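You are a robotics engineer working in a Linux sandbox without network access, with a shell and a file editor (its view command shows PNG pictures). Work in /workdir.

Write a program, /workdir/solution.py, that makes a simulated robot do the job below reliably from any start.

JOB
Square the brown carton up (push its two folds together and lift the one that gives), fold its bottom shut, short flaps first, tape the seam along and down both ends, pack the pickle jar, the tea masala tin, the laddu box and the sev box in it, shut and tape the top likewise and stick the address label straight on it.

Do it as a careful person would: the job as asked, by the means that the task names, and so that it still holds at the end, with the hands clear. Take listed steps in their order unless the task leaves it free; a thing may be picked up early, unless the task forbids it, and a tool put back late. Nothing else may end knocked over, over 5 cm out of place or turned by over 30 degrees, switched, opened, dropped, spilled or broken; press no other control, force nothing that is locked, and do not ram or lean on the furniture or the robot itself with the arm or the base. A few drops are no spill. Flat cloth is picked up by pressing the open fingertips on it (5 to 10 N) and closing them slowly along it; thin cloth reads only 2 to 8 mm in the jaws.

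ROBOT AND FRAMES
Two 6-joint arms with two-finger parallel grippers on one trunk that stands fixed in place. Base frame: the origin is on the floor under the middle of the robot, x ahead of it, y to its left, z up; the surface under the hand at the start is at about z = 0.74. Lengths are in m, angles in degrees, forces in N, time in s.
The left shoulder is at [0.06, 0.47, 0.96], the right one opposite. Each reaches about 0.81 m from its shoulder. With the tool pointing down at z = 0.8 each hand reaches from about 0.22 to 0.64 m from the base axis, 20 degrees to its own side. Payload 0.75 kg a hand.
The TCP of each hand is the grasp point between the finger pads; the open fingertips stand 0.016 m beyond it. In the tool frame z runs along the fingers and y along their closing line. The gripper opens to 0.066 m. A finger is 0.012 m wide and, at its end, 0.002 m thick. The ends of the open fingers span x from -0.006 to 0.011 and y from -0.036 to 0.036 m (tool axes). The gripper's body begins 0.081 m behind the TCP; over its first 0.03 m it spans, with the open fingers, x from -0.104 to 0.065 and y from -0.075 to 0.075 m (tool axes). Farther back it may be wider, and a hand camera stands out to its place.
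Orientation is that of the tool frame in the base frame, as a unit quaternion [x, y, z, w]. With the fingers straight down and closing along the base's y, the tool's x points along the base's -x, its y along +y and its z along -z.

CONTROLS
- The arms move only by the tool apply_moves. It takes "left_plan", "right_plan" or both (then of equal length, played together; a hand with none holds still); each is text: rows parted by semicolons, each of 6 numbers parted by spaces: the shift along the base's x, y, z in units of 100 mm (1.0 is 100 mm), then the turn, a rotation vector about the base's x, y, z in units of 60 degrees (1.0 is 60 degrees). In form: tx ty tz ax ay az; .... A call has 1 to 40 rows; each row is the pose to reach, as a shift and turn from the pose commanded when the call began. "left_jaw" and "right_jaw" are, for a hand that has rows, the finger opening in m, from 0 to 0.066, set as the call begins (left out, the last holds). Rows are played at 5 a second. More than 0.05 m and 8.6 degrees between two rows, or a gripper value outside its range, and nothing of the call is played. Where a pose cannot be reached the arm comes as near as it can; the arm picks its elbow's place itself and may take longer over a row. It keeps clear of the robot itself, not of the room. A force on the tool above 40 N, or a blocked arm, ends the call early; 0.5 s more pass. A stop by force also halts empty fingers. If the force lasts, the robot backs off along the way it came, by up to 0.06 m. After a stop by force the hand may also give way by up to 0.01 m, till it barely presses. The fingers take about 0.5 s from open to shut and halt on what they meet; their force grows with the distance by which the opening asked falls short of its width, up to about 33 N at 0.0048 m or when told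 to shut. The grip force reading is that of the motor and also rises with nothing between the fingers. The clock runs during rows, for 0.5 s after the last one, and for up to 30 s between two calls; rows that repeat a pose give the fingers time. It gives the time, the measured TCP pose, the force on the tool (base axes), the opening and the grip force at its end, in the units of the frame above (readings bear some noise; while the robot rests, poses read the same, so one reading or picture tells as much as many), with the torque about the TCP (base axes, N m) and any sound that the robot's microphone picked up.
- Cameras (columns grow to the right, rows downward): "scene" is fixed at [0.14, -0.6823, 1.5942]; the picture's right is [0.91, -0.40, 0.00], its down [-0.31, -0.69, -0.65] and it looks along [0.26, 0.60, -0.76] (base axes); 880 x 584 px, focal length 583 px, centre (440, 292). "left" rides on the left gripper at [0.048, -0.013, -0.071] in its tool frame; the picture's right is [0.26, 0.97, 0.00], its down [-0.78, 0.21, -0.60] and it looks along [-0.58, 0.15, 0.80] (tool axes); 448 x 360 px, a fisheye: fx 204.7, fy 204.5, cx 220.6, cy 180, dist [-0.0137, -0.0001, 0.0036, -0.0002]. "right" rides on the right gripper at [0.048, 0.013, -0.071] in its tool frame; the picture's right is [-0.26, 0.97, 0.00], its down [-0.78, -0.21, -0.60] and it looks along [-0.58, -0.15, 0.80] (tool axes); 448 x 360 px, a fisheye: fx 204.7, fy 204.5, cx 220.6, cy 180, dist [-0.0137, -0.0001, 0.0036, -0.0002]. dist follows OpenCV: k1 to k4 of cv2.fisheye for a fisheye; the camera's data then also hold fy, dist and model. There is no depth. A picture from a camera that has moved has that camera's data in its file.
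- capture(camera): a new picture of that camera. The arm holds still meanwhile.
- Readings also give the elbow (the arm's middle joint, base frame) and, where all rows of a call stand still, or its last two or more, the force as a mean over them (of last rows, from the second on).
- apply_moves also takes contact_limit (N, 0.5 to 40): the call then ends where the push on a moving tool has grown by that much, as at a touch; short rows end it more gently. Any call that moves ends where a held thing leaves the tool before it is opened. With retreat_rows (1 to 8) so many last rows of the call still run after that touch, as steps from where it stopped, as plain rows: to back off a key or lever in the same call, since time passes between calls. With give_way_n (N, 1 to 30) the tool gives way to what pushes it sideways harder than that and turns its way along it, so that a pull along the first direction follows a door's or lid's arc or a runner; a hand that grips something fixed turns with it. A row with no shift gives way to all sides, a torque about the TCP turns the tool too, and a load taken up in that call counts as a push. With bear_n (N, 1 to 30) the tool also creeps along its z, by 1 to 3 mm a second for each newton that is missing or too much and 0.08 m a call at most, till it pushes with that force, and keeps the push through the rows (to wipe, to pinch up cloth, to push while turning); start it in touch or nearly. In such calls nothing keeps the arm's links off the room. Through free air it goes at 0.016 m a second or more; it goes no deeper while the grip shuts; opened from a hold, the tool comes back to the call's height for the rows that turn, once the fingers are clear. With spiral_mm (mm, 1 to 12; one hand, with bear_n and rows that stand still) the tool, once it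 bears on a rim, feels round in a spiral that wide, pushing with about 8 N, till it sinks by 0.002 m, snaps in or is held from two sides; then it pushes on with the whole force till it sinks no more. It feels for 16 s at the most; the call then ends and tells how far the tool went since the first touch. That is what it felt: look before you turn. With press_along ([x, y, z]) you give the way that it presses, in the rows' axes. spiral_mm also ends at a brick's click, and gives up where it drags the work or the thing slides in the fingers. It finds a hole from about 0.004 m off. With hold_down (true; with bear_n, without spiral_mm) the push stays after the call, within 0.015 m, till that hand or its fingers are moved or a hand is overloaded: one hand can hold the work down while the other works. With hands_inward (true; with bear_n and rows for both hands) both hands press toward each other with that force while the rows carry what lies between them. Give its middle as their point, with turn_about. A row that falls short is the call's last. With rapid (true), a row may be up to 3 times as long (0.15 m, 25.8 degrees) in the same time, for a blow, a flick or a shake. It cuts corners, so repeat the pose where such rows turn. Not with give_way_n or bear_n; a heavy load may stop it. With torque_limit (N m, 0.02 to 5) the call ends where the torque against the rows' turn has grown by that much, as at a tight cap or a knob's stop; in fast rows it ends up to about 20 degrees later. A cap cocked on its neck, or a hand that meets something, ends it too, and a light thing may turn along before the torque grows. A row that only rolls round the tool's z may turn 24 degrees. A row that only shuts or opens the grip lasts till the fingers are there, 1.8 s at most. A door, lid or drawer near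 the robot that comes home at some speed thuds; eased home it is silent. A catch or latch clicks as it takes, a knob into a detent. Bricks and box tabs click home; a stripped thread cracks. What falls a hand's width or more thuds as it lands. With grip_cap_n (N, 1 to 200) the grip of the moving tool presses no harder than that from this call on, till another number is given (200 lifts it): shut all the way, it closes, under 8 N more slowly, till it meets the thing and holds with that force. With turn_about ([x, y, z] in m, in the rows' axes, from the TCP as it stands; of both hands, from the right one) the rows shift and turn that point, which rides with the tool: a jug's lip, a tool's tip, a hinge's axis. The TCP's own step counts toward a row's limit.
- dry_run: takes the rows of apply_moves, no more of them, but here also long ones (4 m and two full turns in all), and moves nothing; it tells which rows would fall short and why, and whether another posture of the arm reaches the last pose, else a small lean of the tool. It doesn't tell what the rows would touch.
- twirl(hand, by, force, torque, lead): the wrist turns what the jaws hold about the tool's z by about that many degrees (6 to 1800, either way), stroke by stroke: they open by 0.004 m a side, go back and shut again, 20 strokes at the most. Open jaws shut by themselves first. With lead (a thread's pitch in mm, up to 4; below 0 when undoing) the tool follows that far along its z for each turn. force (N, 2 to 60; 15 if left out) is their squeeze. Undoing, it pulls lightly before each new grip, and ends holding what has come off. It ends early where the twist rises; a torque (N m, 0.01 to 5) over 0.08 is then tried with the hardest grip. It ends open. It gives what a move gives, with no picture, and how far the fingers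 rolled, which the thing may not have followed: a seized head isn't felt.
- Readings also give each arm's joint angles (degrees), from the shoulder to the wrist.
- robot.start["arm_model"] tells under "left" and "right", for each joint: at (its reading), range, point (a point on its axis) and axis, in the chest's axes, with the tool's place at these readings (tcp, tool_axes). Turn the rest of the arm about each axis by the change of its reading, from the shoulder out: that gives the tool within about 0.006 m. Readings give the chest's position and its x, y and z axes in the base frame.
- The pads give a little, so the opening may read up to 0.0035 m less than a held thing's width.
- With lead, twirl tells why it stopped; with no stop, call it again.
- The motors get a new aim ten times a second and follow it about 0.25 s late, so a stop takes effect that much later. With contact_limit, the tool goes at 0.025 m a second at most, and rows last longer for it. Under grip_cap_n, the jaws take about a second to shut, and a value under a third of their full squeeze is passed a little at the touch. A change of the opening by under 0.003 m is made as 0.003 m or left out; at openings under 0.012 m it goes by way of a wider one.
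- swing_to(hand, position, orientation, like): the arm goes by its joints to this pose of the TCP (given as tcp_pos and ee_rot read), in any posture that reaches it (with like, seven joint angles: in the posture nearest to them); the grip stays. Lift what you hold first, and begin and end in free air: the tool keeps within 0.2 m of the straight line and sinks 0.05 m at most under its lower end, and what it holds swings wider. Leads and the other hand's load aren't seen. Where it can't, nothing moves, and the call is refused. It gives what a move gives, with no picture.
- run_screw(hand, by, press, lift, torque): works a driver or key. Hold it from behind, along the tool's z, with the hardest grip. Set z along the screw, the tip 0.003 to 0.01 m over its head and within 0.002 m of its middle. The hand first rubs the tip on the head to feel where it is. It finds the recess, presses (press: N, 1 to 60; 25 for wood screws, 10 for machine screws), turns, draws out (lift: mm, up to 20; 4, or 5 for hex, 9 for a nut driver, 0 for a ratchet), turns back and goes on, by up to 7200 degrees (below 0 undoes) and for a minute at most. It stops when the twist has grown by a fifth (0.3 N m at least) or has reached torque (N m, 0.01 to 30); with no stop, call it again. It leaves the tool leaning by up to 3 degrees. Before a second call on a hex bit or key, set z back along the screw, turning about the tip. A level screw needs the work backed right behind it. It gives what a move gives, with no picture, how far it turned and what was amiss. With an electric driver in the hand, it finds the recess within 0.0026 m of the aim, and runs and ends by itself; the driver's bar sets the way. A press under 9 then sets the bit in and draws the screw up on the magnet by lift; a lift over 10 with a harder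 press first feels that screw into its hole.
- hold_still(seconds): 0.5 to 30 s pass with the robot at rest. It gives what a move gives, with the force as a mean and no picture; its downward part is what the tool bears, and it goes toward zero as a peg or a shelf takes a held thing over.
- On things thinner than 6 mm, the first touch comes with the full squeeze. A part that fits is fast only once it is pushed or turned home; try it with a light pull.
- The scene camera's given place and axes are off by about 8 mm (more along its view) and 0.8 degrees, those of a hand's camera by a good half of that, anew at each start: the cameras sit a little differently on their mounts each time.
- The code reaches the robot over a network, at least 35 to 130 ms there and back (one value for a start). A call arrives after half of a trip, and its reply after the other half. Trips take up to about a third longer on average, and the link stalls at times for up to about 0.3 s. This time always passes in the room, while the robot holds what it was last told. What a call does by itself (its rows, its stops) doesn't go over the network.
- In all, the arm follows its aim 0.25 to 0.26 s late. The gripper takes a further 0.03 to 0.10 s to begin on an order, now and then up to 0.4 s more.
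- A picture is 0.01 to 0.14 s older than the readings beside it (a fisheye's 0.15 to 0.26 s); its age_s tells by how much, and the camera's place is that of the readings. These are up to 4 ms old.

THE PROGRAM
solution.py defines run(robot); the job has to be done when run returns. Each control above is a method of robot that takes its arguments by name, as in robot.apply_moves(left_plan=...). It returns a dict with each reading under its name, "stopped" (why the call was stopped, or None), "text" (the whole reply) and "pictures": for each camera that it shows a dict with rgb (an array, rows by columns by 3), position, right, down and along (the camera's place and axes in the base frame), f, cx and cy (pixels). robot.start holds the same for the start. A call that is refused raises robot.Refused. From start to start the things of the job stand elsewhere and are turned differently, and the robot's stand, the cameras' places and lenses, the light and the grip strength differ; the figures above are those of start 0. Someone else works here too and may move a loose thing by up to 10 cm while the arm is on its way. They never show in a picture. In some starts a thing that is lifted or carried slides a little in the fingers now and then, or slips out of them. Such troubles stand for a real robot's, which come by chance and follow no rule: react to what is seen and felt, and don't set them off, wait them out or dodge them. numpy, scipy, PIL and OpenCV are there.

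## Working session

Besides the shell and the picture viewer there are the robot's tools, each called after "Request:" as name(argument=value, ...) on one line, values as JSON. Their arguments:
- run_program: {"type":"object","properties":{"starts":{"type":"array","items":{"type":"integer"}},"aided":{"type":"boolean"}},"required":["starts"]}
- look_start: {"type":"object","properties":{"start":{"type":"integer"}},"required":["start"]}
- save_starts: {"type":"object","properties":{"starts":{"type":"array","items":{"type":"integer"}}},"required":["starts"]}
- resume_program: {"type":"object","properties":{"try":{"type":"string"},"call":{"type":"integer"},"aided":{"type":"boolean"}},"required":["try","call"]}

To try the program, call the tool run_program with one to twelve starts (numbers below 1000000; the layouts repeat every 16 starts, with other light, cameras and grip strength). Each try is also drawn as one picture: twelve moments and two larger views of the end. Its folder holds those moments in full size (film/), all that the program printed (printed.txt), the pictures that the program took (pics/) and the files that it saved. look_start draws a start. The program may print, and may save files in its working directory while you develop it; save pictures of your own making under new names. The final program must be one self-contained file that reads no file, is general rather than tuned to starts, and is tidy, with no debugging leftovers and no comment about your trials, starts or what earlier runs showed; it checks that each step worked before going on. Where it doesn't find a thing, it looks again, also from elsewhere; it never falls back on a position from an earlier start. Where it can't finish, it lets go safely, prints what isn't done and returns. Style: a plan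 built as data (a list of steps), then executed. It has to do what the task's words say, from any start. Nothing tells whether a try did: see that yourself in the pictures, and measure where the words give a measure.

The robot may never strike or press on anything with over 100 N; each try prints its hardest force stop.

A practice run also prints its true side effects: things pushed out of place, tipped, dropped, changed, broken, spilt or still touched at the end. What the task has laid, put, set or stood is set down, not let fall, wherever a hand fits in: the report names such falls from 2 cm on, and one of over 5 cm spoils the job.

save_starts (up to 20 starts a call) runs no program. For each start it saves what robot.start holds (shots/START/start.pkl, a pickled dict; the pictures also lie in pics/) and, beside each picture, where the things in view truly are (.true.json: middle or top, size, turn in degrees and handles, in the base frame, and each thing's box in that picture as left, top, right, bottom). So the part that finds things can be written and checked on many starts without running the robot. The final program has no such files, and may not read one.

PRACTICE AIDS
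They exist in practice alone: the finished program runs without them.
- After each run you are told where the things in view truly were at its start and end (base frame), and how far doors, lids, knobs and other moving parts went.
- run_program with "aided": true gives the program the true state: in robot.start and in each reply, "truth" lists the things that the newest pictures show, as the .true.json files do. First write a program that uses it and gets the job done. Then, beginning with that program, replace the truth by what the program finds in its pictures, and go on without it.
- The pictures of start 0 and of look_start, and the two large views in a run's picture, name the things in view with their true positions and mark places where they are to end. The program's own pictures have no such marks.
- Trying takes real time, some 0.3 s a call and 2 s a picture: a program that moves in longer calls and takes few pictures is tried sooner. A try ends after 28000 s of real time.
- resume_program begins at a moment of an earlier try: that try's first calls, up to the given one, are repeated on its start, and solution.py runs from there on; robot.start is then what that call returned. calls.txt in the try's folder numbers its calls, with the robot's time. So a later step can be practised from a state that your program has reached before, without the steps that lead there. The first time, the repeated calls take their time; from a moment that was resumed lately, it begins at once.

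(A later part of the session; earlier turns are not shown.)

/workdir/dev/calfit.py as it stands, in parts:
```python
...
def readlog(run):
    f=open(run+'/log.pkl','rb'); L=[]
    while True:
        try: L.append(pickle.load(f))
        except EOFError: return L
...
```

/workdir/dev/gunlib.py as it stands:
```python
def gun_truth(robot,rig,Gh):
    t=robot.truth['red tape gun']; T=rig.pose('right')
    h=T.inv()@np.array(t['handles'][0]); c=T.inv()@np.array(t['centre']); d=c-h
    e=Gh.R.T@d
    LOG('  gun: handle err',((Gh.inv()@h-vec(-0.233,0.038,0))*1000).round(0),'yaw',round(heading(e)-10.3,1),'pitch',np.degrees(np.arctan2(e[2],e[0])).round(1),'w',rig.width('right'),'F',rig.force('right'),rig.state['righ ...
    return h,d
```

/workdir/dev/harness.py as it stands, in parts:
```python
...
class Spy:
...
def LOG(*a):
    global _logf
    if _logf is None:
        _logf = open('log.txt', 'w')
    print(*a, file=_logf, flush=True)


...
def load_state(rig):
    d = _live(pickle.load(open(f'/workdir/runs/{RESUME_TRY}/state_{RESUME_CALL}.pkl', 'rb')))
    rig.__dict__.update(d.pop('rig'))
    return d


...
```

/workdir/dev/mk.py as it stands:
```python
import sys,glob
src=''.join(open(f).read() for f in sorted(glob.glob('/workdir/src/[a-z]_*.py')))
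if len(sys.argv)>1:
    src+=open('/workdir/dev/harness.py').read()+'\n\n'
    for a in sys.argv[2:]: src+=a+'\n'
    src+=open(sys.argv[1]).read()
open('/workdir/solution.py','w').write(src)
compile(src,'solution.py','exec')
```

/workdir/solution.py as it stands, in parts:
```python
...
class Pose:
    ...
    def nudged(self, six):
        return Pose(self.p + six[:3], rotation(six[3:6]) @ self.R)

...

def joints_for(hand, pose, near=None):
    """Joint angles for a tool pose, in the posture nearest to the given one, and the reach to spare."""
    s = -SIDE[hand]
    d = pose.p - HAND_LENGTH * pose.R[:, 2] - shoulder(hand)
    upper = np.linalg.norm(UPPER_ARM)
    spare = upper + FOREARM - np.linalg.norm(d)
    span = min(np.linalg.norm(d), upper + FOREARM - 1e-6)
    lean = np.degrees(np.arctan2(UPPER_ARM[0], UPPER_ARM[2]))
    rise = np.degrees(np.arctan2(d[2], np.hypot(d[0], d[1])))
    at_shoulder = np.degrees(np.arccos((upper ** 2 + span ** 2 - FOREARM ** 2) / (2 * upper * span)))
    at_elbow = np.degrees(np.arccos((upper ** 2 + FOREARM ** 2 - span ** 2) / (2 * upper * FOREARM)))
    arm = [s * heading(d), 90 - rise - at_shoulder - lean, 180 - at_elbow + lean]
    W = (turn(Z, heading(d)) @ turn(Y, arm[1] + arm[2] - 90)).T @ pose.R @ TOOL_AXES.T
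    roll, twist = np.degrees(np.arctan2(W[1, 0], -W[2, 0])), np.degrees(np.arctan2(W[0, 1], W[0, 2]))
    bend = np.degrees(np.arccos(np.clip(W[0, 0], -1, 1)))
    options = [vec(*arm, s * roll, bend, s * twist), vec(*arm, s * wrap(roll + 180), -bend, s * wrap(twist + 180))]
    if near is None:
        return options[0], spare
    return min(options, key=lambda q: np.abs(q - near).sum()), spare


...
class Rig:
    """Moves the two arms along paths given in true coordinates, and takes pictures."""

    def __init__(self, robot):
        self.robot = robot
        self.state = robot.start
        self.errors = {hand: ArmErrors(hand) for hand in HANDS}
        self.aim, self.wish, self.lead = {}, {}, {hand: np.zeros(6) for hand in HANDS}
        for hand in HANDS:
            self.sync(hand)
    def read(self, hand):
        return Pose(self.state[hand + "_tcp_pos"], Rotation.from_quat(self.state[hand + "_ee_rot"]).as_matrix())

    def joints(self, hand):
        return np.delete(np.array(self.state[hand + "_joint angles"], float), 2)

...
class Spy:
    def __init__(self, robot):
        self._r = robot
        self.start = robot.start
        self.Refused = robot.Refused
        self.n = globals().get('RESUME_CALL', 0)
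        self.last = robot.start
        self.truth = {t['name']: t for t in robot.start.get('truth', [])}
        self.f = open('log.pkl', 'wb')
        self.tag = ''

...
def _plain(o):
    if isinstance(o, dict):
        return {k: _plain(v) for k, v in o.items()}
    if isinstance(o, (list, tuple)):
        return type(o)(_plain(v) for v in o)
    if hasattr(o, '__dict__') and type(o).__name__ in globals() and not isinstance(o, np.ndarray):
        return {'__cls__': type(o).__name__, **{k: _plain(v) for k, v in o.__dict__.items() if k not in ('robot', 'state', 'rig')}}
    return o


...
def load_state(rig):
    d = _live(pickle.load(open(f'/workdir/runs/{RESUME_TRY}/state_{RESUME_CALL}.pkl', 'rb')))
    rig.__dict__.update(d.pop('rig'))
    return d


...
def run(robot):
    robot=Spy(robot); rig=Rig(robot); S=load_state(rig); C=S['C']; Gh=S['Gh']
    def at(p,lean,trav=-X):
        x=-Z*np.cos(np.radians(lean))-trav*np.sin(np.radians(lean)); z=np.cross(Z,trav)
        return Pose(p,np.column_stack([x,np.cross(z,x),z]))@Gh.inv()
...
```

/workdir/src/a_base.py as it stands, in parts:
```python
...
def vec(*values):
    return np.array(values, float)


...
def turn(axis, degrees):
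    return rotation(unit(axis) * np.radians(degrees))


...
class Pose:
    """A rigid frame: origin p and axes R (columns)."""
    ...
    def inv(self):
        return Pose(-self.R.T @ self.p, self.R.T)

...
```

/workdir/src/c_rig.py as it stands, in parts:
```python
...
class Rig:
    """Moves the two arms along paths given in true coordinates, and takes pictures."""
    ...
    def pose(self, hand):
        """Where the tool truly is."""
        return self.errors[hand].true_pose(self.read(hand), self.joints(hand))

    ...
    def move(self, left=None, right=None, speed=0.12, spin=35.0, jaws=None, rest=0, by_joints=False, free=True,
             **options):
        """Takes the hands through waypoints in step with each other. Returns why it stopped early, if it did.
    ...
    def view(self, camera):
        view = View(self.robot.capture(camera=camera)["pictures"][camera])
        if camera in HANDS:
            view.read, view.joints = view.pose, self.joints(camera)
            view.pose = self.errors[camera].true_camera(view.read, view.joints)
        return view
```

Request:
resume_program(try="020_start1", call=59, aided=true)

```text
start 1: the program crashed; ended at 97 s after 0 calls; force stops 0; side effects: tape gun is still touched; tape gun does not stay where it was left; picture: runs/021_start1/film.png
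truly, at the start (base frame, m): brown carton middle [0.427, 0.05, 0.742], turned -91.0 degrees; pickle jar middle [0.53, 0.464, 0.78], turned -54.0 degrees; brown carton inside top [0.384, 0.051, 0.813], turned -91.0 degrees; tea masala tin middle [0.576, 0.379, 0.779], turned -68.0 degrees; laddu box middle [0.44, 0.415, 0.764], turned -59.0 degrees; sev box middle [0.486, 0.33, 0.766], turned -59.0 degrees; address label middle [0.382, -0.46, 0.815], turned -82.0 degrees; brown carton back bottom flap middle [0.34, -0.088, 0.751], turned to 0.0 degrees (shut 90.0, open 0.0); brown carton front bottom flap middle [0.343, 0.052, 0.742], turned to 0.0 degrees (shut 90.0, open 0.0); brown carton back wall middle [0.424, -0.09, 0.751], turned to 178.0 degrees (shut 90.0, open 0.0); brown carton left bottom flap middle [0.347, 0.087, 0.748], turned to 0.0 degrees (shut 90.0, open 0.0); brown carton left wall middle [0.427, 0.085, 0.748], turned to 2.0 degrees (shut 90.0, open 0.0); brown carton back top flap middle [0.508, -0.091, 0.751], turned to 0.0 degrees (shut 90.0, open 0.0); brown carton front top flap middle [0.51, 0.049, 0.742], turned to 0.0 degrees (shut 90.0, open 0.0); brown carton left top flap middle [0.507, 0.084, 0.748], turned to 0.0 degrees (shut 90.0, open 0.0); yellow tray middle [0.505, 0.395, 0.746], turned -62.0 degrees
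truly, at the end (base frame, m): brown carton middle [0.398, 0.059, 0.742], turned -90.0 degrees; pickle jar middle [0.53, 0.464, 0.78], turned -54.0 degrees; brown carton inside top [0.356, 0.059, 0.813], turned -90.0 degrees; tea masala tin middle [0.576, 0.379, 0.779], turned -68.0 degrees; laddu box middle [0.44, 0.415, 0.764], turned -59.0 degrees; sev box middle [0.486, 0.33, 0.766], turned -59.0 degrees; address label middle [0.382, -0.46, 0.815], turned -82.0 degrees; red tape gun middle [0.538, -0.09, 0.915], turned -161.0 degrees; brown carton back wall middle [0.397, -0.081, 0.751], turned to 178.0 degrees (shut 90.0, open 0.0); brown carton back top flap middle [0.481, -0.082, 0.751], turned to 0.0 degrees (shut 90.0, open 0.0); brown carton front top flap middle [0.482, 0.058, 0.742], turned to 0.1 degrees (shut 90.0, open 0.0); brown carton left wall middle [0.398, 0.094, 0.748], turned to 2.0 degrees (shut 90.0, open 0.0); brown carton back bottom flap middle [0.314, -0.081, 0.751], turned to 0.0 degrees (shut 90.0, open 0.0); brown carton left top flap middle [0.478, 0.093, 0.748], turned to 0.0 degrees (shut 90.0, open 0.0); brown carton front bottom flap middle [0.314, 0.059, 0.742], turned to 0.1 degrees (shut 90.0, open 0.0); brown carton left bottom flap middle [0.318, 0.094, 0.748], turned to 0.0 degrees (shut 90.0, open 0.0)
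truly, parts that move: brown carton back bottom flap turns from 90 (shut) to 0 (open) degrees: 0 at the start, 0 to 0 on the way, 0 at the end; brown carton front bottom flap turns from 90 (shut) to 0 (open) degrees: 0 at the start, 0 to 0.1 on the way, 0.1 at the end; brown carton back wall turns from 90 (shut) to 0 (open) degrees: 178 at the start, 178 to 178 on the way, 178 at the end; brown carton left bottom flap turns from 90 (shut) to 0 (open) degrees: 0 at the start, 0 to 0 on the way, 0 at the end; brown carton left wall turns from 90 (shut) to 0 (open) degrees: 2 at the start, 2 to 2 on the way, 2 at the end; brown carton back top flap turns from 90 (shut) to 0 (open) degrees: 0 at the start, 0 to 0 on the way, 0 at the end; brown carton front top flap turns from 90 (shut) to 0 (open) degrees: 0 at the start, 0 to 0.1 on the way, 0.1 at the end; brown carton left top flap turns from 90 (shut) to 0 (open) degrees: 0 at the start, 0 to 0 on the way, 0 at the end
Traceback (most recent call last):
  File "solution.py", line 700, in run
    rig.move(right=at(vec(0.49,-0.08,z0+0.03),a),speed=0.05,spin=20,rest=2); show('above')
    ~~~~~~~~^^^^^^^^^^^^^^^^^^^^^^^^^^^^^^^^^^^^^^^^^^^^^^^^^^^^^^^^^^^^^^^
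  File "solution.py", line 271, in move
    rows = self._orders(self._paced(ways, min(speed / 5, 0.04), min(spin / 5, 7.0), by_joints))
                        ~~~~~~~~~~~^^^^^^^^^^^^^^^^^^^^^^^^^^^^^^^^^^^^^^^^^^^^^^^^^^^^^^^^^^^
  File "solution.py", line 317, in _paced
    raise Failure(f"the {hand} arm can't follow its path {q.round(0)} {spare:.3f}")
<run_path>.Failure: the right arm can't follow its path [ 50.  10. 117. -24.  -5. -32.] 0.241
```

```bash
cd /workdir; cat runs/021_start1/log.txt; cd dev; python3 show.py -c 4
```

```text
cat: runs/021_start1/log.txt: No such file or directory
Traceback (most recent call last):
  File "/workdir/dev/show.py", line 19, in <module>
    sheet(ims,a.c,f'/workdir/tmp/{a.o}.png'); print(run,len(ims))
    ~~~~~^^^^^^^^^^^^^^^^^^^^^^^^^^^^^^^^^^^
  File "/workdir/dev/util.py", line 23, in sheet
    h=max(i.shape[0] for i in ims); w=max(i.shape[1] for i in ims)
ValueError: max() iterable argument is empty
```

View /workdir/tmp/a.png

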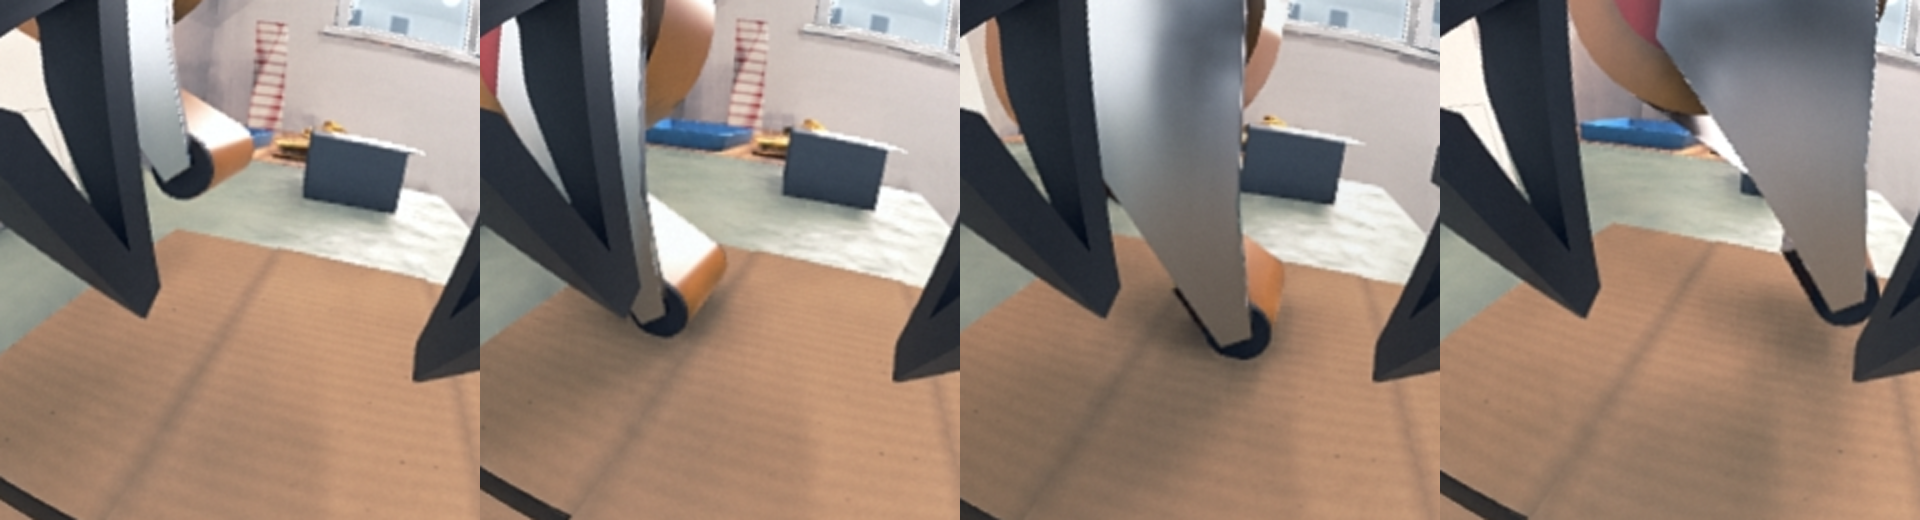

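```bash
cd /workdir; cat > dev/fake.py <<'EOF'
# runs solution.py against an ideal kinematic robot (no contacts, blank pictures), to catch path errors before a real try
import sys,os,pickle,glob,numpy as np
from scipy.spatial.transform import Rotation
g={'__name__':'sol'}; os.makedirs('/workdir/tmp/fake',exist_ok=True); os.chdir('/workdir/tmp/fake')
exec(compile(open('/workdir/solution.py').read(),'solution.py','exec'),g)
def readlog(run):
    out=[];f=open(run+'/log.pkl','rb')
    while True:
        try: out.append(pickle.load(f))
        except EOFError: return out
class Fake:
    class Refused(Exception): pass
    def __init__(s):
        st=g['RESUME_TRY'].split('start')[1] if 'RESUME_TRY' in g else '0'
        s.start=pickle.load(open(f'/workdir/shots/{int(st)%16}/start.pkl','rb')); s.pics=s.start['pictures']; s.truth=[]
        if 'RESUME_TRY' in g:
            L=[r for r in readlog('/workdir/runs/'+g['RESUME_TRY']) if r['n']<=g['RESUME_CALL']]
            s.start={**s.start,**L[-1]['state']}
            T={t['name']:t for r in L for t in r['reply'].get('truth',[]) or []}; s.truth=list(T.values()); s.start['truth']=s.truth
        s.st={k:v for k,v in s.start.items() if k!='pictures'}; s.st['stopped']=None; s.st['text']=''; s.rows=0
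    def apply_moves(s,**k):
        for h in ('left','right'):
            if h+'_jaw' in k: s.st[h+'_width']=k[h+'_jaw']
            if h+'_plan' not in k: continue
            rows=np.array([r.split() for r in k[h+'_plan'].split(';')],float)/np.repeat([10,3/np.pi],3)
            P=g['Pose'](s.st[h+'_tcp_pos'],Rotation.from_quat(s.st[h+'_ee_rot']).as_matrix()); q=np.delete(s.st[h+'_joint angles'],2)
            P=getattr(s,h,P)
            for r in rows: Q=P.nudged(r); q=g['joints_for'](h,Q,q)[0]
            setattr(s,h,Q); s.st[h+'_tcp_pos']=list(Q.p); s.st[h+'_ee_rot']=list(Rotation.from_matrix(Q.R).as_quat()); s.st[h+'_joint angles']=list(np.insert(q,2,0))
        s.st['time_s']+=len(rows)/5+0.5
        return dict(s.st)
    def capture(s,camera): return dict(pictures={camera:s.pics[camera]},truth=s.truth)
    def hold_still(s,seconds): return dict(s.st)
f=Fake(); t0=f.st['time_s']; g['run'](f); print('fake ok, sim s',round(f.st['time_s']-t0))
EOF
sed -i 's/def at(p,lean,trav=-X):/TV=turn(Z,208)@X\n    def at(p,lean,trav=TV):\n        p=vec(0.49,-0.05,p[2])+(0.49-p[0])*TV/' dev/e_6.py; python3 dev/mk.py dev/e_6.py 'RESUME_CALL=59' "RESUME_TRY='020_start1'"; python3 dev/fake.py
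```

```text
Traceback (most recent call last):
  File "/workdir/dev/fake.py", line 34, in <module>
    f=Fake(); t0=f.st['time_s']; g['run'](f); print('fake ok, sim s',round(f.st['time_s']-t0))
                                 ~~~~~~~~^^^
  File "solution.py", line 702, in run
    rig.move(right=at(vec(0.49,-0.08,z0+0.03),a),speed=0.05,spin=20,rest=2); show('above')
    ~~~~~~~~^^^^^^^^^^^^^^^^^^^^^^^^^^^^^^^^^^^^^^^^^^^^^^^^^^^^^^^^^^^^^^^
  File "solution.py", line 271, in move
    rows = self._orders(self._paced(ways, min(speed / 5, 0.04), min(spin / 5, 7.0), by_joints))
                        ~~~~~~~~~~~^^^^^^^^^^^^^^^^^^^^^^^^^^^^^^^^^^^^^^^^^^^^^^^^^^^^^^^^^^^
  File "solution.py", line 317, in _paced
    raise Failure(f"the {hand} arm can't follow its path {q.round(0)} {spare:.3f}")
sol.Failure: the right arm can't follow its path [  35.   13.  116.   91.   35. -173.] 0.236
```

```bash
cd /workdir; for hd in 190 195 200 170 160; do sed -i "s/TV=turn(Z,[0-9]*)/TV=turn(Z,$hd)/; s/a=50/a=45/" dev/e_6.py; python3 dev/mk.py dev/e_6.py 'RESUME_CALL=59' "RESUME_TRY='020_start1'"; echo $hd; python3 dev/fake.py 2>&1 | tail -1; done
```

```text
190
sol.Failure: the right arm can't follow its path [  47.   10.  115.  109.   13. -174.] 0.234
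195
sol.Failure: the right arm can't follow its path [  44.   11.  116.  103.   20. -173.] 0.237
200
sol.Failure: the right arm can't follow its path [  40.   13.  116.   98.   26. -174.] 0.237
170
fake ok, sim s 22
160
fake ok, sim s 21
```

```bash
cd /workdir; sed -i "s/TV=turn(Z,[0-9]*)/TV=turn(Z,165)/; s/vec(0.49,-0.05,p/vec(0.49,-0.10,p/" dev/e_6.py; python3 dev/mk.py dev/e_6.py 'RESUME_CALL=59' "RESUME_TRY='020_start1'"; python3 dev/fake.py 2>&1 | tail -1
```

```text
fake ok, sim s 22
```

Request:
resume_program(try="020_start1", call=59, aided=true)

```text
start 1: the program ran to its end; ended at 120 s after 15 calls; force stops 0; side effects: tape gun is still touched; picture: runs/022_start1/film.png
truly, at the start (base frame, m): brown carton middle [0.427, 0.05, 0.742], turned -91.0 degrees; pickle jar middle [0.53, 0.464, 0.78], turned -54.0 degrees; brown carton inside top [0.384, 0.051, 0.813], turned -91.0 degrees; tea masala tin middle [0.576, 0.379, 0.779], turned -68.0 degrees; laddu box middle [0.44, 0.415, 0.764], turned -59.0 degrees; sev box middle [0.486, 0.33, 0.766], turned -59.0 degrees; address label middle [0.382, -0.46, 0.815], turned -82.0 degrees; brown carton back bottom flap middle [0.34, -0.088, 0.751], turned to 0.0 degrees (shut 90.0, open 0.0); brown carton front bottom flap middle [0.343, 0.052, 0.742], turned to 0.0 degrees (shut 90.0, open 0.0); brown carton back wall middle [0.424, -0.09, 0.751], turned to 178.0 degrees (shut 90.0, open 0.0); brown carton left bottom flap middle [0.347, 0.087, 0.748], turned to 0.0 degrees (shut 90.0, open 0.0); brown carton left wall middle [0.427, 0.085, 0.748], turned to 2.0 degrees (shut 90.0, open 0.0); brown carton back top flap middle [0.508, -0.091, 0.751], turned to 0.0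 degrees (shut 90.0, open 0.0); brown carton front top flap middle [0.51, 0.049, 0.742], turned to 0.0 degrees (shut 90.0, open 0.0); brown carton left top flap middle [0.507, 0.084, 0.748], turned to 0.0 degrees (shut 90.0, open 0.0); yellow tray middle [0.505, 0.395, 0.746], turned -62.0 degrees
truly, at the end (base frame, m): brown carton middle [0.398, 0.059, 0.742], turned -90.0 degrees; pickle jar middle [0.53, 0.464, 0.78], turned -54.0 degrees; brown carton inside top [0.356, 0.059, 0.813], turned -90.0 degrees; tea masala tin middle [0.576, 0.379, 0.779], turned -68.0 degrees; laddu box middle [0.44, 0.415, 0.764], turned -59.0 degrees; sev box middle [0.486, 0.33, 0.766], turned -59.0 degrees; address label middle [0.382, -0.46, 0.815], turned -82.0 degrees; brown carton back wall middle [0.397, -0.081, 0.751], turned to 178.0 degrees (shut 90.0, open 0.0); red tape gun middle [0.449, -0.101, 0.891], turned -169.0 degrees; brown carton back top flap middle [0.481, -0.082, 0.75], turned to 0.4 degrees (shut 90.0, open 0.0); brown carton front top flap middle [0.482, 0.058, 0.742], turned to 0.1 degrees (shut 90.0, open 0.0); brown carton left wall middle [0.398, 0.094, 0.748], turned to 2.0 degrees (shut 90.0, open 0.0); brown carton back bottom flap middle [0.314, -0.081, 0.751], turned to 0.0 degrees (shut 90.0, open 0.0); brown carton left top flap middle [0.478, 0.093, 0.748], turned to -0.0 degrees (shut 90.0, open 0.0); brown carton front bottom flap middle [0.314, 0.059, 0.742], turned to 0.1 degrees (shut 90.0, open 0.0); brown carton left bottom flap middle [0.318, 0.094, 0.748], turned to -0.0 degrees (shut 90.0, open 0.0)
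truly, parts that move: brown carton back bottom flap turns from 90 (shut) to 0 (open) degrees: 0 at the start, 0 to 0 on the way, 0 at the end; brown carton front bottom flap turns from 90 (shut) to 0 (open) degrees: 0 at the start, 0 to 0.1 on the way, 0.1 at the end; brown carton back wall turns from 90 (shut) to 0 (open) degrees: 178 at the start, 178 to 178 on the way, 178 at the end; brown carton left bottom flap turns from 90 (shut) to 0 (open) degrees: 0 at the start, 0 to 0 on the way, -0 at the end; brown carton left wall turns from 90 (shut) to 0 (open) degrees: 2 at the start, 2 to 2 on the way, 2 at the end; brown carton back top flap turns from 90 (shut) to 0 (open) degrees: 0 at the start, 0 to 0.5 on the way, 0.4 at the end; brown carton front top flap turns from 90 (shut) to 0 (open) degrees: 0 at the start, 0 to 0.1 on the way, 0.1 at the end; brown carton left top flap turns from 90 (shut) to 0 (open) degrees: 0 at the start, 0 to 0 on the way, -0 at the end
```

```bash
cd /workdir; cat runs/022_start1/log.txt; cd dev; python3 show.py -c 4
```

```text
   mv 60 ('r', [19, -15, 7, -1, -1, -2], [16, 0, -8])
above 61 roller [ 0.5101 -0.1213  0.8037] 
  gun: handle err [4. 4. 5.] yaw 0.3 pitch 1.9 w 0.0219 F [15.7 -0.2 -8.2] [0.07, 0.06, -0.15]
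   mv 62 ('r', [18, -11, 19, 2, -2, -3], [16, -12, 7])
press 63 roller [ 0.5119 -0.1093  0.7709] 
  gun: handle err [4. 4. 4.] yaw -0.4 pitch 3.6 w 0.0219 F [ 16.  -11.6   7. ] [0.06, -0.07, -0.34]
   mv 64 ('r', [-18, 14, 3, 0, 0, 3], [3, 2, -4])
go 65 roller [ 0.4447 -0.0713  0.7524] 
  gun: handle err [  4.   4. -10.] yaw 0.6 pitch 21.9 w 0.0218 F [ 2.9  2.2 -4.4] [0.13, 0.11, 0.0]
   mv 66 ('r', [-18, 15, 8, 0, -1, 4], [2, 3, -3])
go 67 roller [ 0.3992 -0.0574  0.753 ] 
  gun: handle err [ 4.  4. -9.] yaw 0.8 pitch 21.5 w 0.0218 F [ 1.5  2.6 -2.9] [0.06, 0.09, 0.15]
== state saved at call 67  t 109.1
   mv 68 ('r', [-21, 16, 9, 2, -1, 3], [-4, -2, -2])
go 69 roller [ 0.3768 -0.051   0.753 ] 
  gun: handle err [  5.   3. -12.] yaw 2.4 pitch 24.7 w 0.0218 F [-4.1 -1.9 -2. ] [0.04, -0.04, -0.01]
   mv 70 ('r', [-19, 15, 1, 2, 0, 1], [-6, -5, -4])
lift 71 roller [ 0.3541 -0.0481  0.7859] 
  gun: handle err [ 5.  6. -5.] yaw -0.4 pitch 17.6 w 0.0218 F [-5.6 -5.  -3.8] [0.1, 0.03, -0.06]
   mv 72 ('r', [-18, 14, -1, 2, -1, -1], [-6, -3, -4])
tilt 73 roller [ 0.3397 -0.0419  0.8024] 
  gun: handle err [ 5.  7. -4.] yaw -0.3 pitch 16.6 w 0.0218 F [-5.7 -2.6 -4.4] [0.06, -0.22, -0.07]
/workdir/runs/022_start1 8
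```

View /workdir/tmp/a.png

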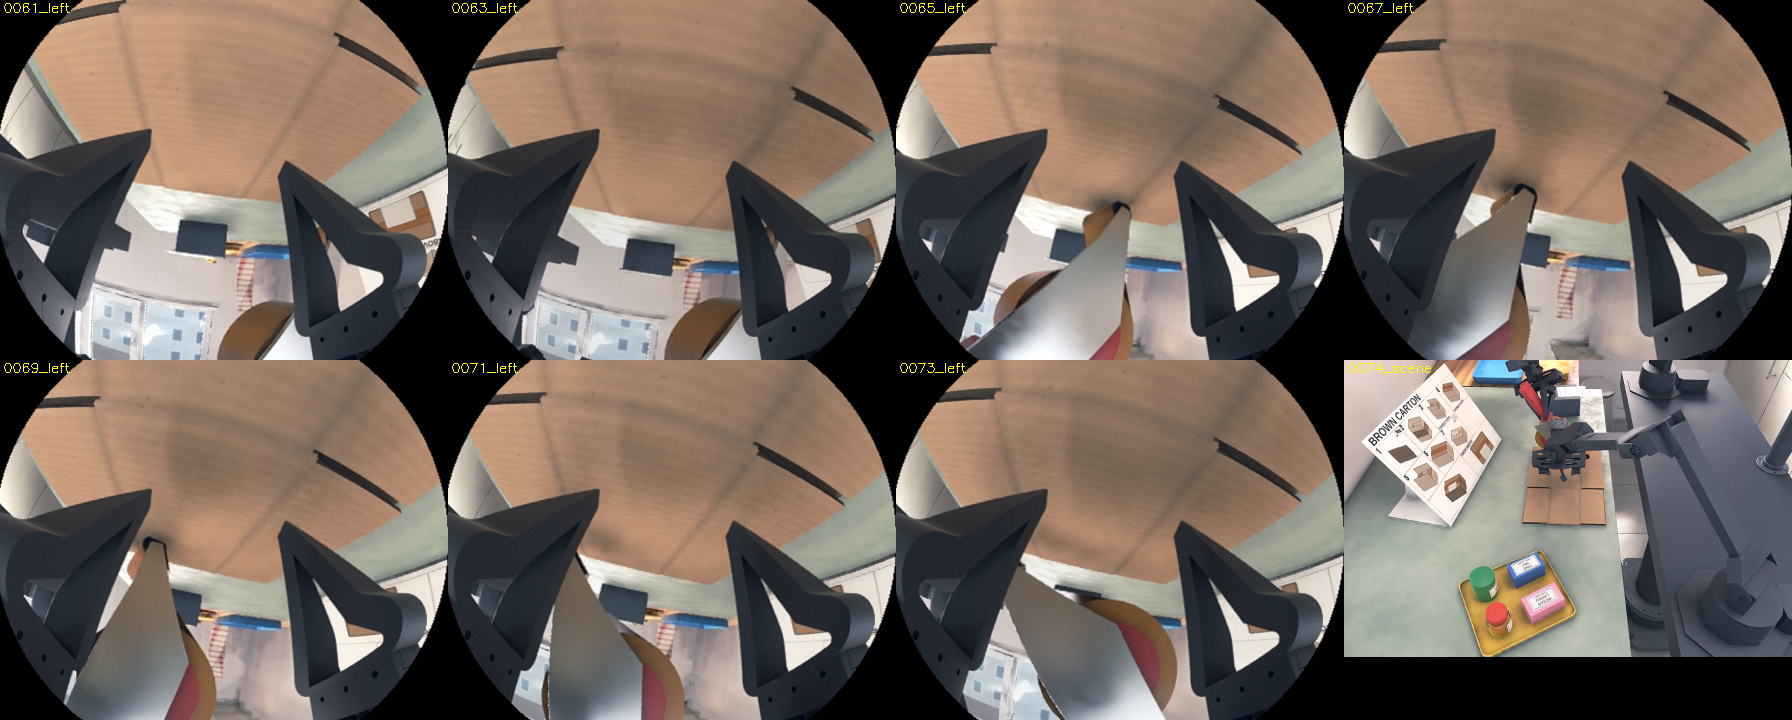

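```bash
cd /workdir; cat > dev/e_6.py <<'EOF'
exec(open('/workdir/dev/gunlib.py').read())
def run(robot):
    robot=Spy(robot); rig=Rig(robot); S=load_state(rig); C=S['C']; Gh=S['Gh']
    TV=turn(Z,172)@X
    def at(p,lean,trav=TV):
        x=-Z*np.cos(np.radians(lean))-trav*np.sin(np.radians(lean)); z=np.cross(Z,trav)
        return Pose(p,np.column_stack([x,np.cross(z,x),z]))@Gh.inv()
    def show(tag):
        rig.view('scene'); LOG(tag, robot.n, 'roller',(rig.pose('right')@Gh).p); gun_truth(robot,rig,Gh)
    z0=0.7645
    for a,y,z0 in ((40,0.09,0.762),(62,-0.06,0.7645)):
        TV=turn(Z,172 if a<50 else 150)@X
        P=vec(0.48,y,z0)
        rig.move(right=at(P+Z*0.04,a,TV),speed=0.1,spin=25,rest=2)
        rig.move(right=at(P-Z*0.02,a,TV),speed=0.03,rest=3,free=False); show('press')
        rig.move(right=at(P-Z*0.025+TV*0.05,a,TV),speed=0.02,rest=2,free=False); show('go')
        rig.move(right=at(P-Z*0.025+TV*0.12,a,TV),speed=0.03,rest=2,free=False); show('go')
        rig.move(right=at(P+Z*0.04+TV*0.12,a,TV),speed=0.03,rest=2,free=False); show('lift')
    LOG(robot.last['text'][-200:])
EOF
python3 dev/mk.py dev/e_6.py 'RESUME_CALL=54' "RESUME_TRY='019_start1'"; python3 dev/fake.py 2>&1 | tail -1
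```

```text
fake ok, sim s 32
```

Request:
resume_program(try="019_start1", call=54, aided=true)

```text
start 1: the program ran to its end; ended at 123 s after 18 calls; force stops 0; side effects: tape gun is still touched; picture: runs/023_start1/film.png
truly, at the start (base frame, m): brown carton middle [0.427, 0.05, 0.742], turned -91.0 degrees; pickle jar middle [0.53, 0.464, 0.78], turned -54.0 degrees; brown carton inside top [0.384, 0.051, 0.813], turned -91.0 degrees; tea masala tin middle [0.576, 0.379, 0.779], turned -68.0 degrees; laddu box middle [0.44, 0.415, 0.764], turned -59.0 degrees; sev box middle [0.486, 0.33, 0.766], turned -59.0 degrees; address label middle [0.382, -0.46, 0.815], turned -82.0 degrees; brown carton back bottom flap middle [0.34, -0.088, 0.751], turned to 0.0 degrees (shut 90.0, open 0.0); brown carton front bottom flap middle [0.343, 0.052, 0.742], turned to 0.0 degrees (shut 90.0, open 0.0); brown carton back wall middle [0.424, -0.09, 0.751], turned to 178.0 degrees (shut 90.0, open 0.0); brown carton left bottom flap middle [0.347, 0.087, 0.748], turned to 0.0 degrees (shut 90.0, open 0.0); brown carton left wall middle [0.427, 0.085, 0.748], turned to 2.0 degrees (shut 90.0, open 0.0); brown carton back top flap middle [0.508, -0.091, 0.751], turned to 0.0 degrees (shut 90.0, open 0.0); brown carton front top flap middle [0.51, 0.049, 0.742], turned to 0.0 degrees (shut 90.0, open 0.0); brown carton left top flap middle [0.507, 0.084, 0.748], turned to 0.0 degrees (shut 90.0, open 0.0); yellow tray middle [0.505, 0.395, 0.746], turned -62.0 degrees
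truly, at the end (base frame, m): brown carton middle [0.398, 0.059, 0.742], turned -90.0 degrees; pickle jar middle [0.53, 0.464, 0.78], turned -54.0 degrees; brown carton inside top [0.356, 0.059, 0.813], turned -90.0 degrees; tea masala tin middle [0.576, 0.379, 0.779], turned -68.0 degrees; laddu box middle [0.44, 0.415, 0.764], turned -59.0 degrees; sev box middle [0.486, 0.33, 0.766], turned -59.0 degrees; address label middle [0.382, -0.46, 0.815], turned -82.0 degrees; red tape gun middle [0.295, 0.041, 0.917], turned -32.0 degrees; brown carton left bottom flap middle [0.318, 0.094, 0.748], turned to 0.0 degrees (shut 90.0, open 0.0); brown carton front bottom flap middle [0.314, 0.059, 0.742], turned to 0.1 degrees (shut 90.0, open 0.0); brown carton left wall middle [0.398, 0.094, 0.748], turned to 2.0 degrees (shut 90.0, open 0.0); brown carton back bottom flap middle [0.314, -0.081, 0.751], turned to 0.0 degrees (shut 90.0, open 0.0); brown carton back wall middle [0.397, -0.081, 0.751], turned to 178.0 degrees (shut 90.0, open 0.0); brown carton left top flap middle [0.478, 0.093, 0.748], turned to 0.3 degrees (shut 90.0, open 0.0); brown carton front top flap middle [0.482, 0.058, 0.742], turned to 0.1 degrees (shut 90.0, open 0.0); brown carton back top flap middle [0.481, -0.082, 0.75], turned to 0.5 degrees (shut 90.0, open 0.0)
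truly, parts that move: brown carton back bottom flap turns from 90 (shut) to 0 (open) degrees: 0 at the start, 0 to 0 on the way, 0 at the end; brown carton front bottom flap turns from 90 (shut) to 0 (open) degrees: 0 at the start, 0 to 0.1 on the way, 0.1 at the end; brown carton back wall turns from 90 (shut) to 0 (open) degrees: 178 at the start, 178 to 178 on the way, 178 at the end; brown carton left bottom flap turns from 90 (shut) to 0 (open) degrees: 0 at the start, 0 to 0 on the way, 0 at the end; brown carton left wall turns from 90 (shut) to 0 (open) degrees: 2 at the start, 2 to 2 on the way, 2 at the end; brown carton back top flap turns from 90 (shut) to 0 (open) degrees: 0 at the start, 0 to 0.5 on the way, 0.5 at the end; brown carton front top flap turns from 90 (shut) to 0 (open) degrees: 0 at the start, 0 to 0.1 on the way, 0.1 at the end; brown carton left top flap turns from 90 (shut) to 0 (open) degrees: 0 at the start, 0 to 0.5 on the way, 0.3 at the end
```

```bash
cd /workdir; cat runs/023_start1/log.txt; cd dev; python3 show.py -c 4 -crop 280,60,600,350
```

```text
   mv 55 ('r', [-3, 0, -3, -1, 0, 1], [-2, -6, -5])
   mv 56 ('r', [4, -1, 14, 0, -2, 1], [-1, 2, 5])
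press 57 roller [0.4907 0.0921 0.7597]
  gun: handle err [5. 4. 5.] yaw 1.0 pitch 1.6 w 0.0219 F [-1.3  1.9  5. ] [-0.18, -0.33, -0.01]
   mv 58 ('r', [4, 0, 15, 0, -3, 1], [2, 6, 1])
go 59 roller [0.443  0.0981 0.7567]
  gun: handle err [5. 4. 4.] yaw 1.7 pitch 1.9 w 0.0219 F [1.8 5.5 1.4] [-0.05, -0.43, 0.12]
   mv 60 ('r', [4, 0, 15, 0, -2, 1], [2, 5, -1])
go 61 roller [0.3736 0.1083 0.7564]
  gun: handle err [5. 4. 3.] yaw 1.7 pitch 2.5 w 0.0219 F [ 1.5  5.3 -0.8] [-0.03, -0.39, 0.18]
   mv 62 ('r', [2, 0, -2, 0, 0, 0], [0, 0, -7])
lift 63 roller [0.3634 0.1068 0.7997]
  gun: handle err [5. 6. 3.] yaw -0.1 pitch 2.8 w 0.0218 F [ 0.2 -0.1 -6.9] [0.15, 0.26, 0.09]
   mv 64 ('r', [2, -1, 6, 0, -1, 1], [0, 1, -3])
   mv 65 ('r', [0, 2, 8, 0, -1, 1], [-1, -2, 1])
press 66 roller [ 0.4847 -0.0563  0.7563]
  gun: handle err [5. 5. 4.] yaw 0.4 pitch 2.6 w 0.0218 F [-0.9 -2.3  0.8] [-0.17, -0.21, -0.02]
   mv 67 ('r', [1, 0, 9, -1, -2, 1], [0, -5, 2])
go 68 roller [ 0.4433 -0.0362  0.7542]
  gun: handle err [5. 4. 3.] yaw 1.4 pitch 2.9 w 0.0219 F [ 0.  -5.2  2.5] [-0.25, -0.48, 0.06]
   mv 69 ('r', [16, -5, 12, -1, -2, -1], [8, -7, 6])
go 70 roller [ 0.3943 -0.0084  0.7569]
  gun: handle err [5. 4. 3.] yaw 1.2 pitch 2.7 w 0.0219 F [ 7.5 -7.2  6.3] [-0.18, 0.34, 0.44]
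   mv 71 ('r', [0, 2, -4, 0, 0, 0], [0, 2, -6])
lift 72 roller [0.3762 0.0017 0.8013]
  gun: handle err [6. 6. 3.] yaw -0.1 pitch 2.4 w 0.0218 F [-0.5  1.6 -6.4] [0.26, 0.27, 0.13]
_elbow: [0.0671, -0.2271, 1.145]
right joints allow a turn about the tool's z of: [130.0, -220.0]
chest position: [0.0001, 0.0001, 0.96]
chest axes: [[1.0, 0.0, 0.0], [0.0, 1.0, 0.0], [0.0, 0.0, 1.0]]
/workdir/runs/023_start1 8
```

View /workdir/tmp/a.png

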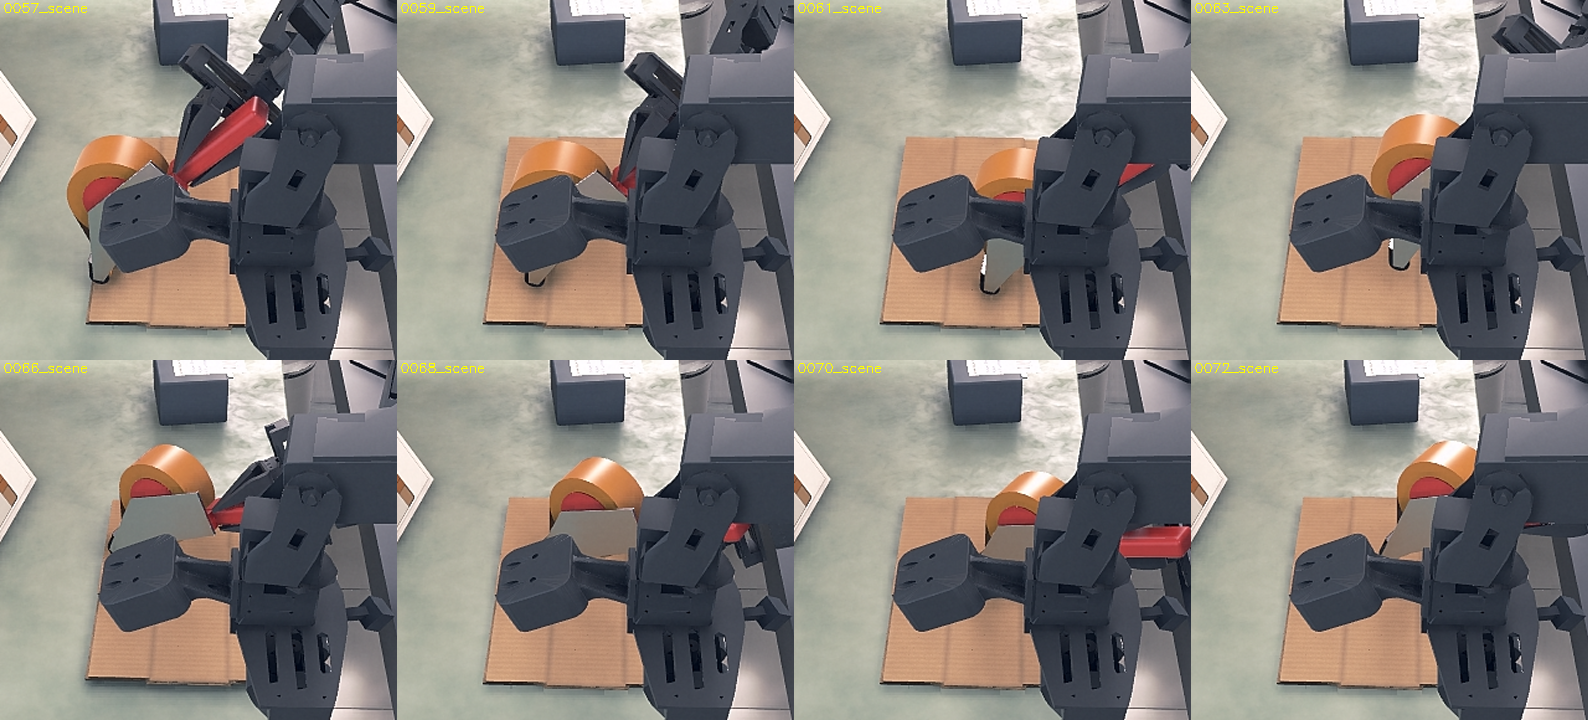

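```bash
cd /workdir
cat runs/015_start1/log.txt | cut -c1-200; cat runs/014_start1/solution.py | sed -n '/^def run/,$p'; cd dev; python3 show.py -r 015 -k scene -c 5 -crop 280,100,600,380 -s 0.8
```

```text
   mv 47 ('l', [5, 12, -1, 1, 0, 1], [-8, 22, 14]) ('r', [3, -15, -8, -2, 1, 0], [-2, -17, -2])
[[-171.3, 5.2, 3.4], [175.5, 1.9, 23.4]]
   truth C inside:[0.361, 0.056, 0.813]/-91.0/; C left wall:8.0
== state saved at call 49  t 79.6
   mv 50 ('l', [7, 17, -1, 1, 0, 1], [-9, 27, 17]) ('r', [8, -21, -6, -2, 0, 0], [-4, -24, 2])
[[-170.5, 7.4, 3.0], [175.7, 7.2, 26.9]]
   truth C inside:[0.364, 0.055, 0.813]/-90.0/; C left wall:9.2
== state saved at call 52  t 81.3
   mv 53 ('l', [7, 10, -1, 1, 0, 1], [4, 6, 2]) ('r', [5, -12, -5, -1, 0, -1], [4, -8, -2])
[[-171.0, 7.3, 3.5], [174.3, 4.3, 34.5]]
   truth C inside:[0.363, 0.055, 0.813]/-91.0/; C left wall:12.4
== state saved at call 55  t 83.2
   mv 56 ('l', [5, 11, -1, 1, 0, 1], [-2, 12, 0]) ('r', [4, -10, -4, -1, 0, -1], [3, -8, 0])
[[-170.8, 4.9, 3.5], [170.2, 3.4, 65.2]]
   truth C inside:[0.361, 0.062, 0.822]/-91.0/; C left wall:12.5
== state saved at call 58  t 85.8
   mv 59 ('l', [11, 19, -3, 1, 0, 1], [-4, 22, 12]) ('r', [9, -4, 11, 1, -1, -1], [-1, -8, 7])
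[[-150.1, 11.5, 1.0], [137.1, 9.7, 121.8]]
   truth C inside:[0.368, 0.033, 0.814]/-91.0/; C left wall:57.1
== state saved at call 61  t 88.9
  [62] stopped: stopped in row 5 (left hand): the force on the tool passed its limit at 40 N (the readings are from after the stop); the commanded pose is now the measured one
[[-136.3, 14.8, 1.2], [122.0, 11.9, 136.7]]
   truth C inside:[0.37, 0.018, 0.814]/-91.0/; C left wall:70.7
== state saved at call 64  t 90.5
  [65] stopped: stopped in row 15 (left hand): the force on the tool passed its limit at 40 N (the readings are from after the stop); the commanded pose is now the measured one
[[-72.5, 12.5, 29.0], [79.7, 12.2, 132.6]]
   truth C inside:[0.367, -0.055, 0.828]/-90.0/; C left wall:122.9
== state saved at call 67  t 94.3
   mv 68 ('r', [2, 7, 31, 3, -2, -1], [2, 4, 16])
[[-72.3, 12.7, 28.4], [126.1, 3.3, 141.5]]
   truth C inside:[0.357, -0.06, 0.813]/-89.0/; C left wall:101.5
[[-72.4, 12.6, 28.1], [127.4, 3.3, 141.6]]
   truth C inside:[0.357, -0.06, 0.813]/-89.0/; C left wall:101.2
def run(robot):
    robot=Spy(robot); rig=Rig(robot); S=load_state(rig); C=S['C']
    u,v=C.R[:,0],C.R[:,1]
    W={'left':-0.002,'right':0.033}
    def pad(h,p,a,s_=0):
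        s=SIDE[h]
        R=turn(v,-a*s); T=tool(p,R@-Z,R@-u)
        return T.shifted(T.R@vec(0,-s*W[h],s_-0.016))
    def tips(): return np.array([C.inv()@(rig.pose(h)@vec(0,SIDE[h]*W[h],0.016)) for h in HANDS])
    def show(): rig.view('right'); LOG((tips()*1000).round(1).tolist()); TR(robot,'left wall','inside')
    bias=np.zeros(2)
    def pair(th,sq,lift,both=0):
        d=0.14*(1-np.cos(np.radians(th)))*0.6
        F=vec(0.035+d+0.14*np.cos(np.radians(th))-sq,0,0.004+lift+both+bias[1]+0.14*np.sin(np.radians(th)))
        return (pad('left',C@vec(-0.175+d+sq,0,0.004+both+bias[0]+max(0,th-90)*0.001),np.clip(th-45,32,65)),
                pad('right',C@F,np.interp(th,[0,20,90],[15,28,45]),np.interp(th,[15,40,90],[0,0.012,0.03])))
    def go(part,**k):
        P=[pair(*x) for x in part]
        return rig.move(left=[p[0] for p in P],right=[p[1] for p in P],**k)
    go([(2,-0.015,0,0.07)],by_joints=True,jaws={'left':0})
    for k in range(3):
        go([(2,-0.02,0,0.006)],speed=0.06,rest=1)
        go([(2,-0.009,0,0.002)],speed=0.03,rest=1)
        go([(2,0.003,0,0)],speed=0.03,rest=1,free=False)
        e=tips()[:,2]-(0.004,0.009); LOG('err',e*1000)
        if np.abs(e).max()<0.0008: break
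        bias-=e*0.8
    save_state(robot,rig=rig,C=C,bias=bias)
    for part in (((2,0.01,0.002),(4,0.022,0.004),(6,0.028,0.004)),((13,0.012,0.003),),
                 ((20,0.006,0.002),(30,0.004,0)),((40,0.003,0),(50,0.003,0),(60,0.002,0)),((70,0.002,0),(80,0.002,0),(90,0.002,0)),((100,0.002,0),(110,0.002,0))):
        go(part,speed=0.03,rest=2,free=False); show(); rig.view('scene')
        save_state(robot,rig=rig,C=C,bias=bias)
        if robot.truth['brown carton left wall']['now']<3: return
    rig.move(right=[pair(a,0,0)[1] for a in (100,90,80,70,60)],speed=0.05,rest=1)
    rig.view('scene');show()
    rig.state=robot.hold_still(seconds=5); show()
/workdir/runs/015_start1 8
```

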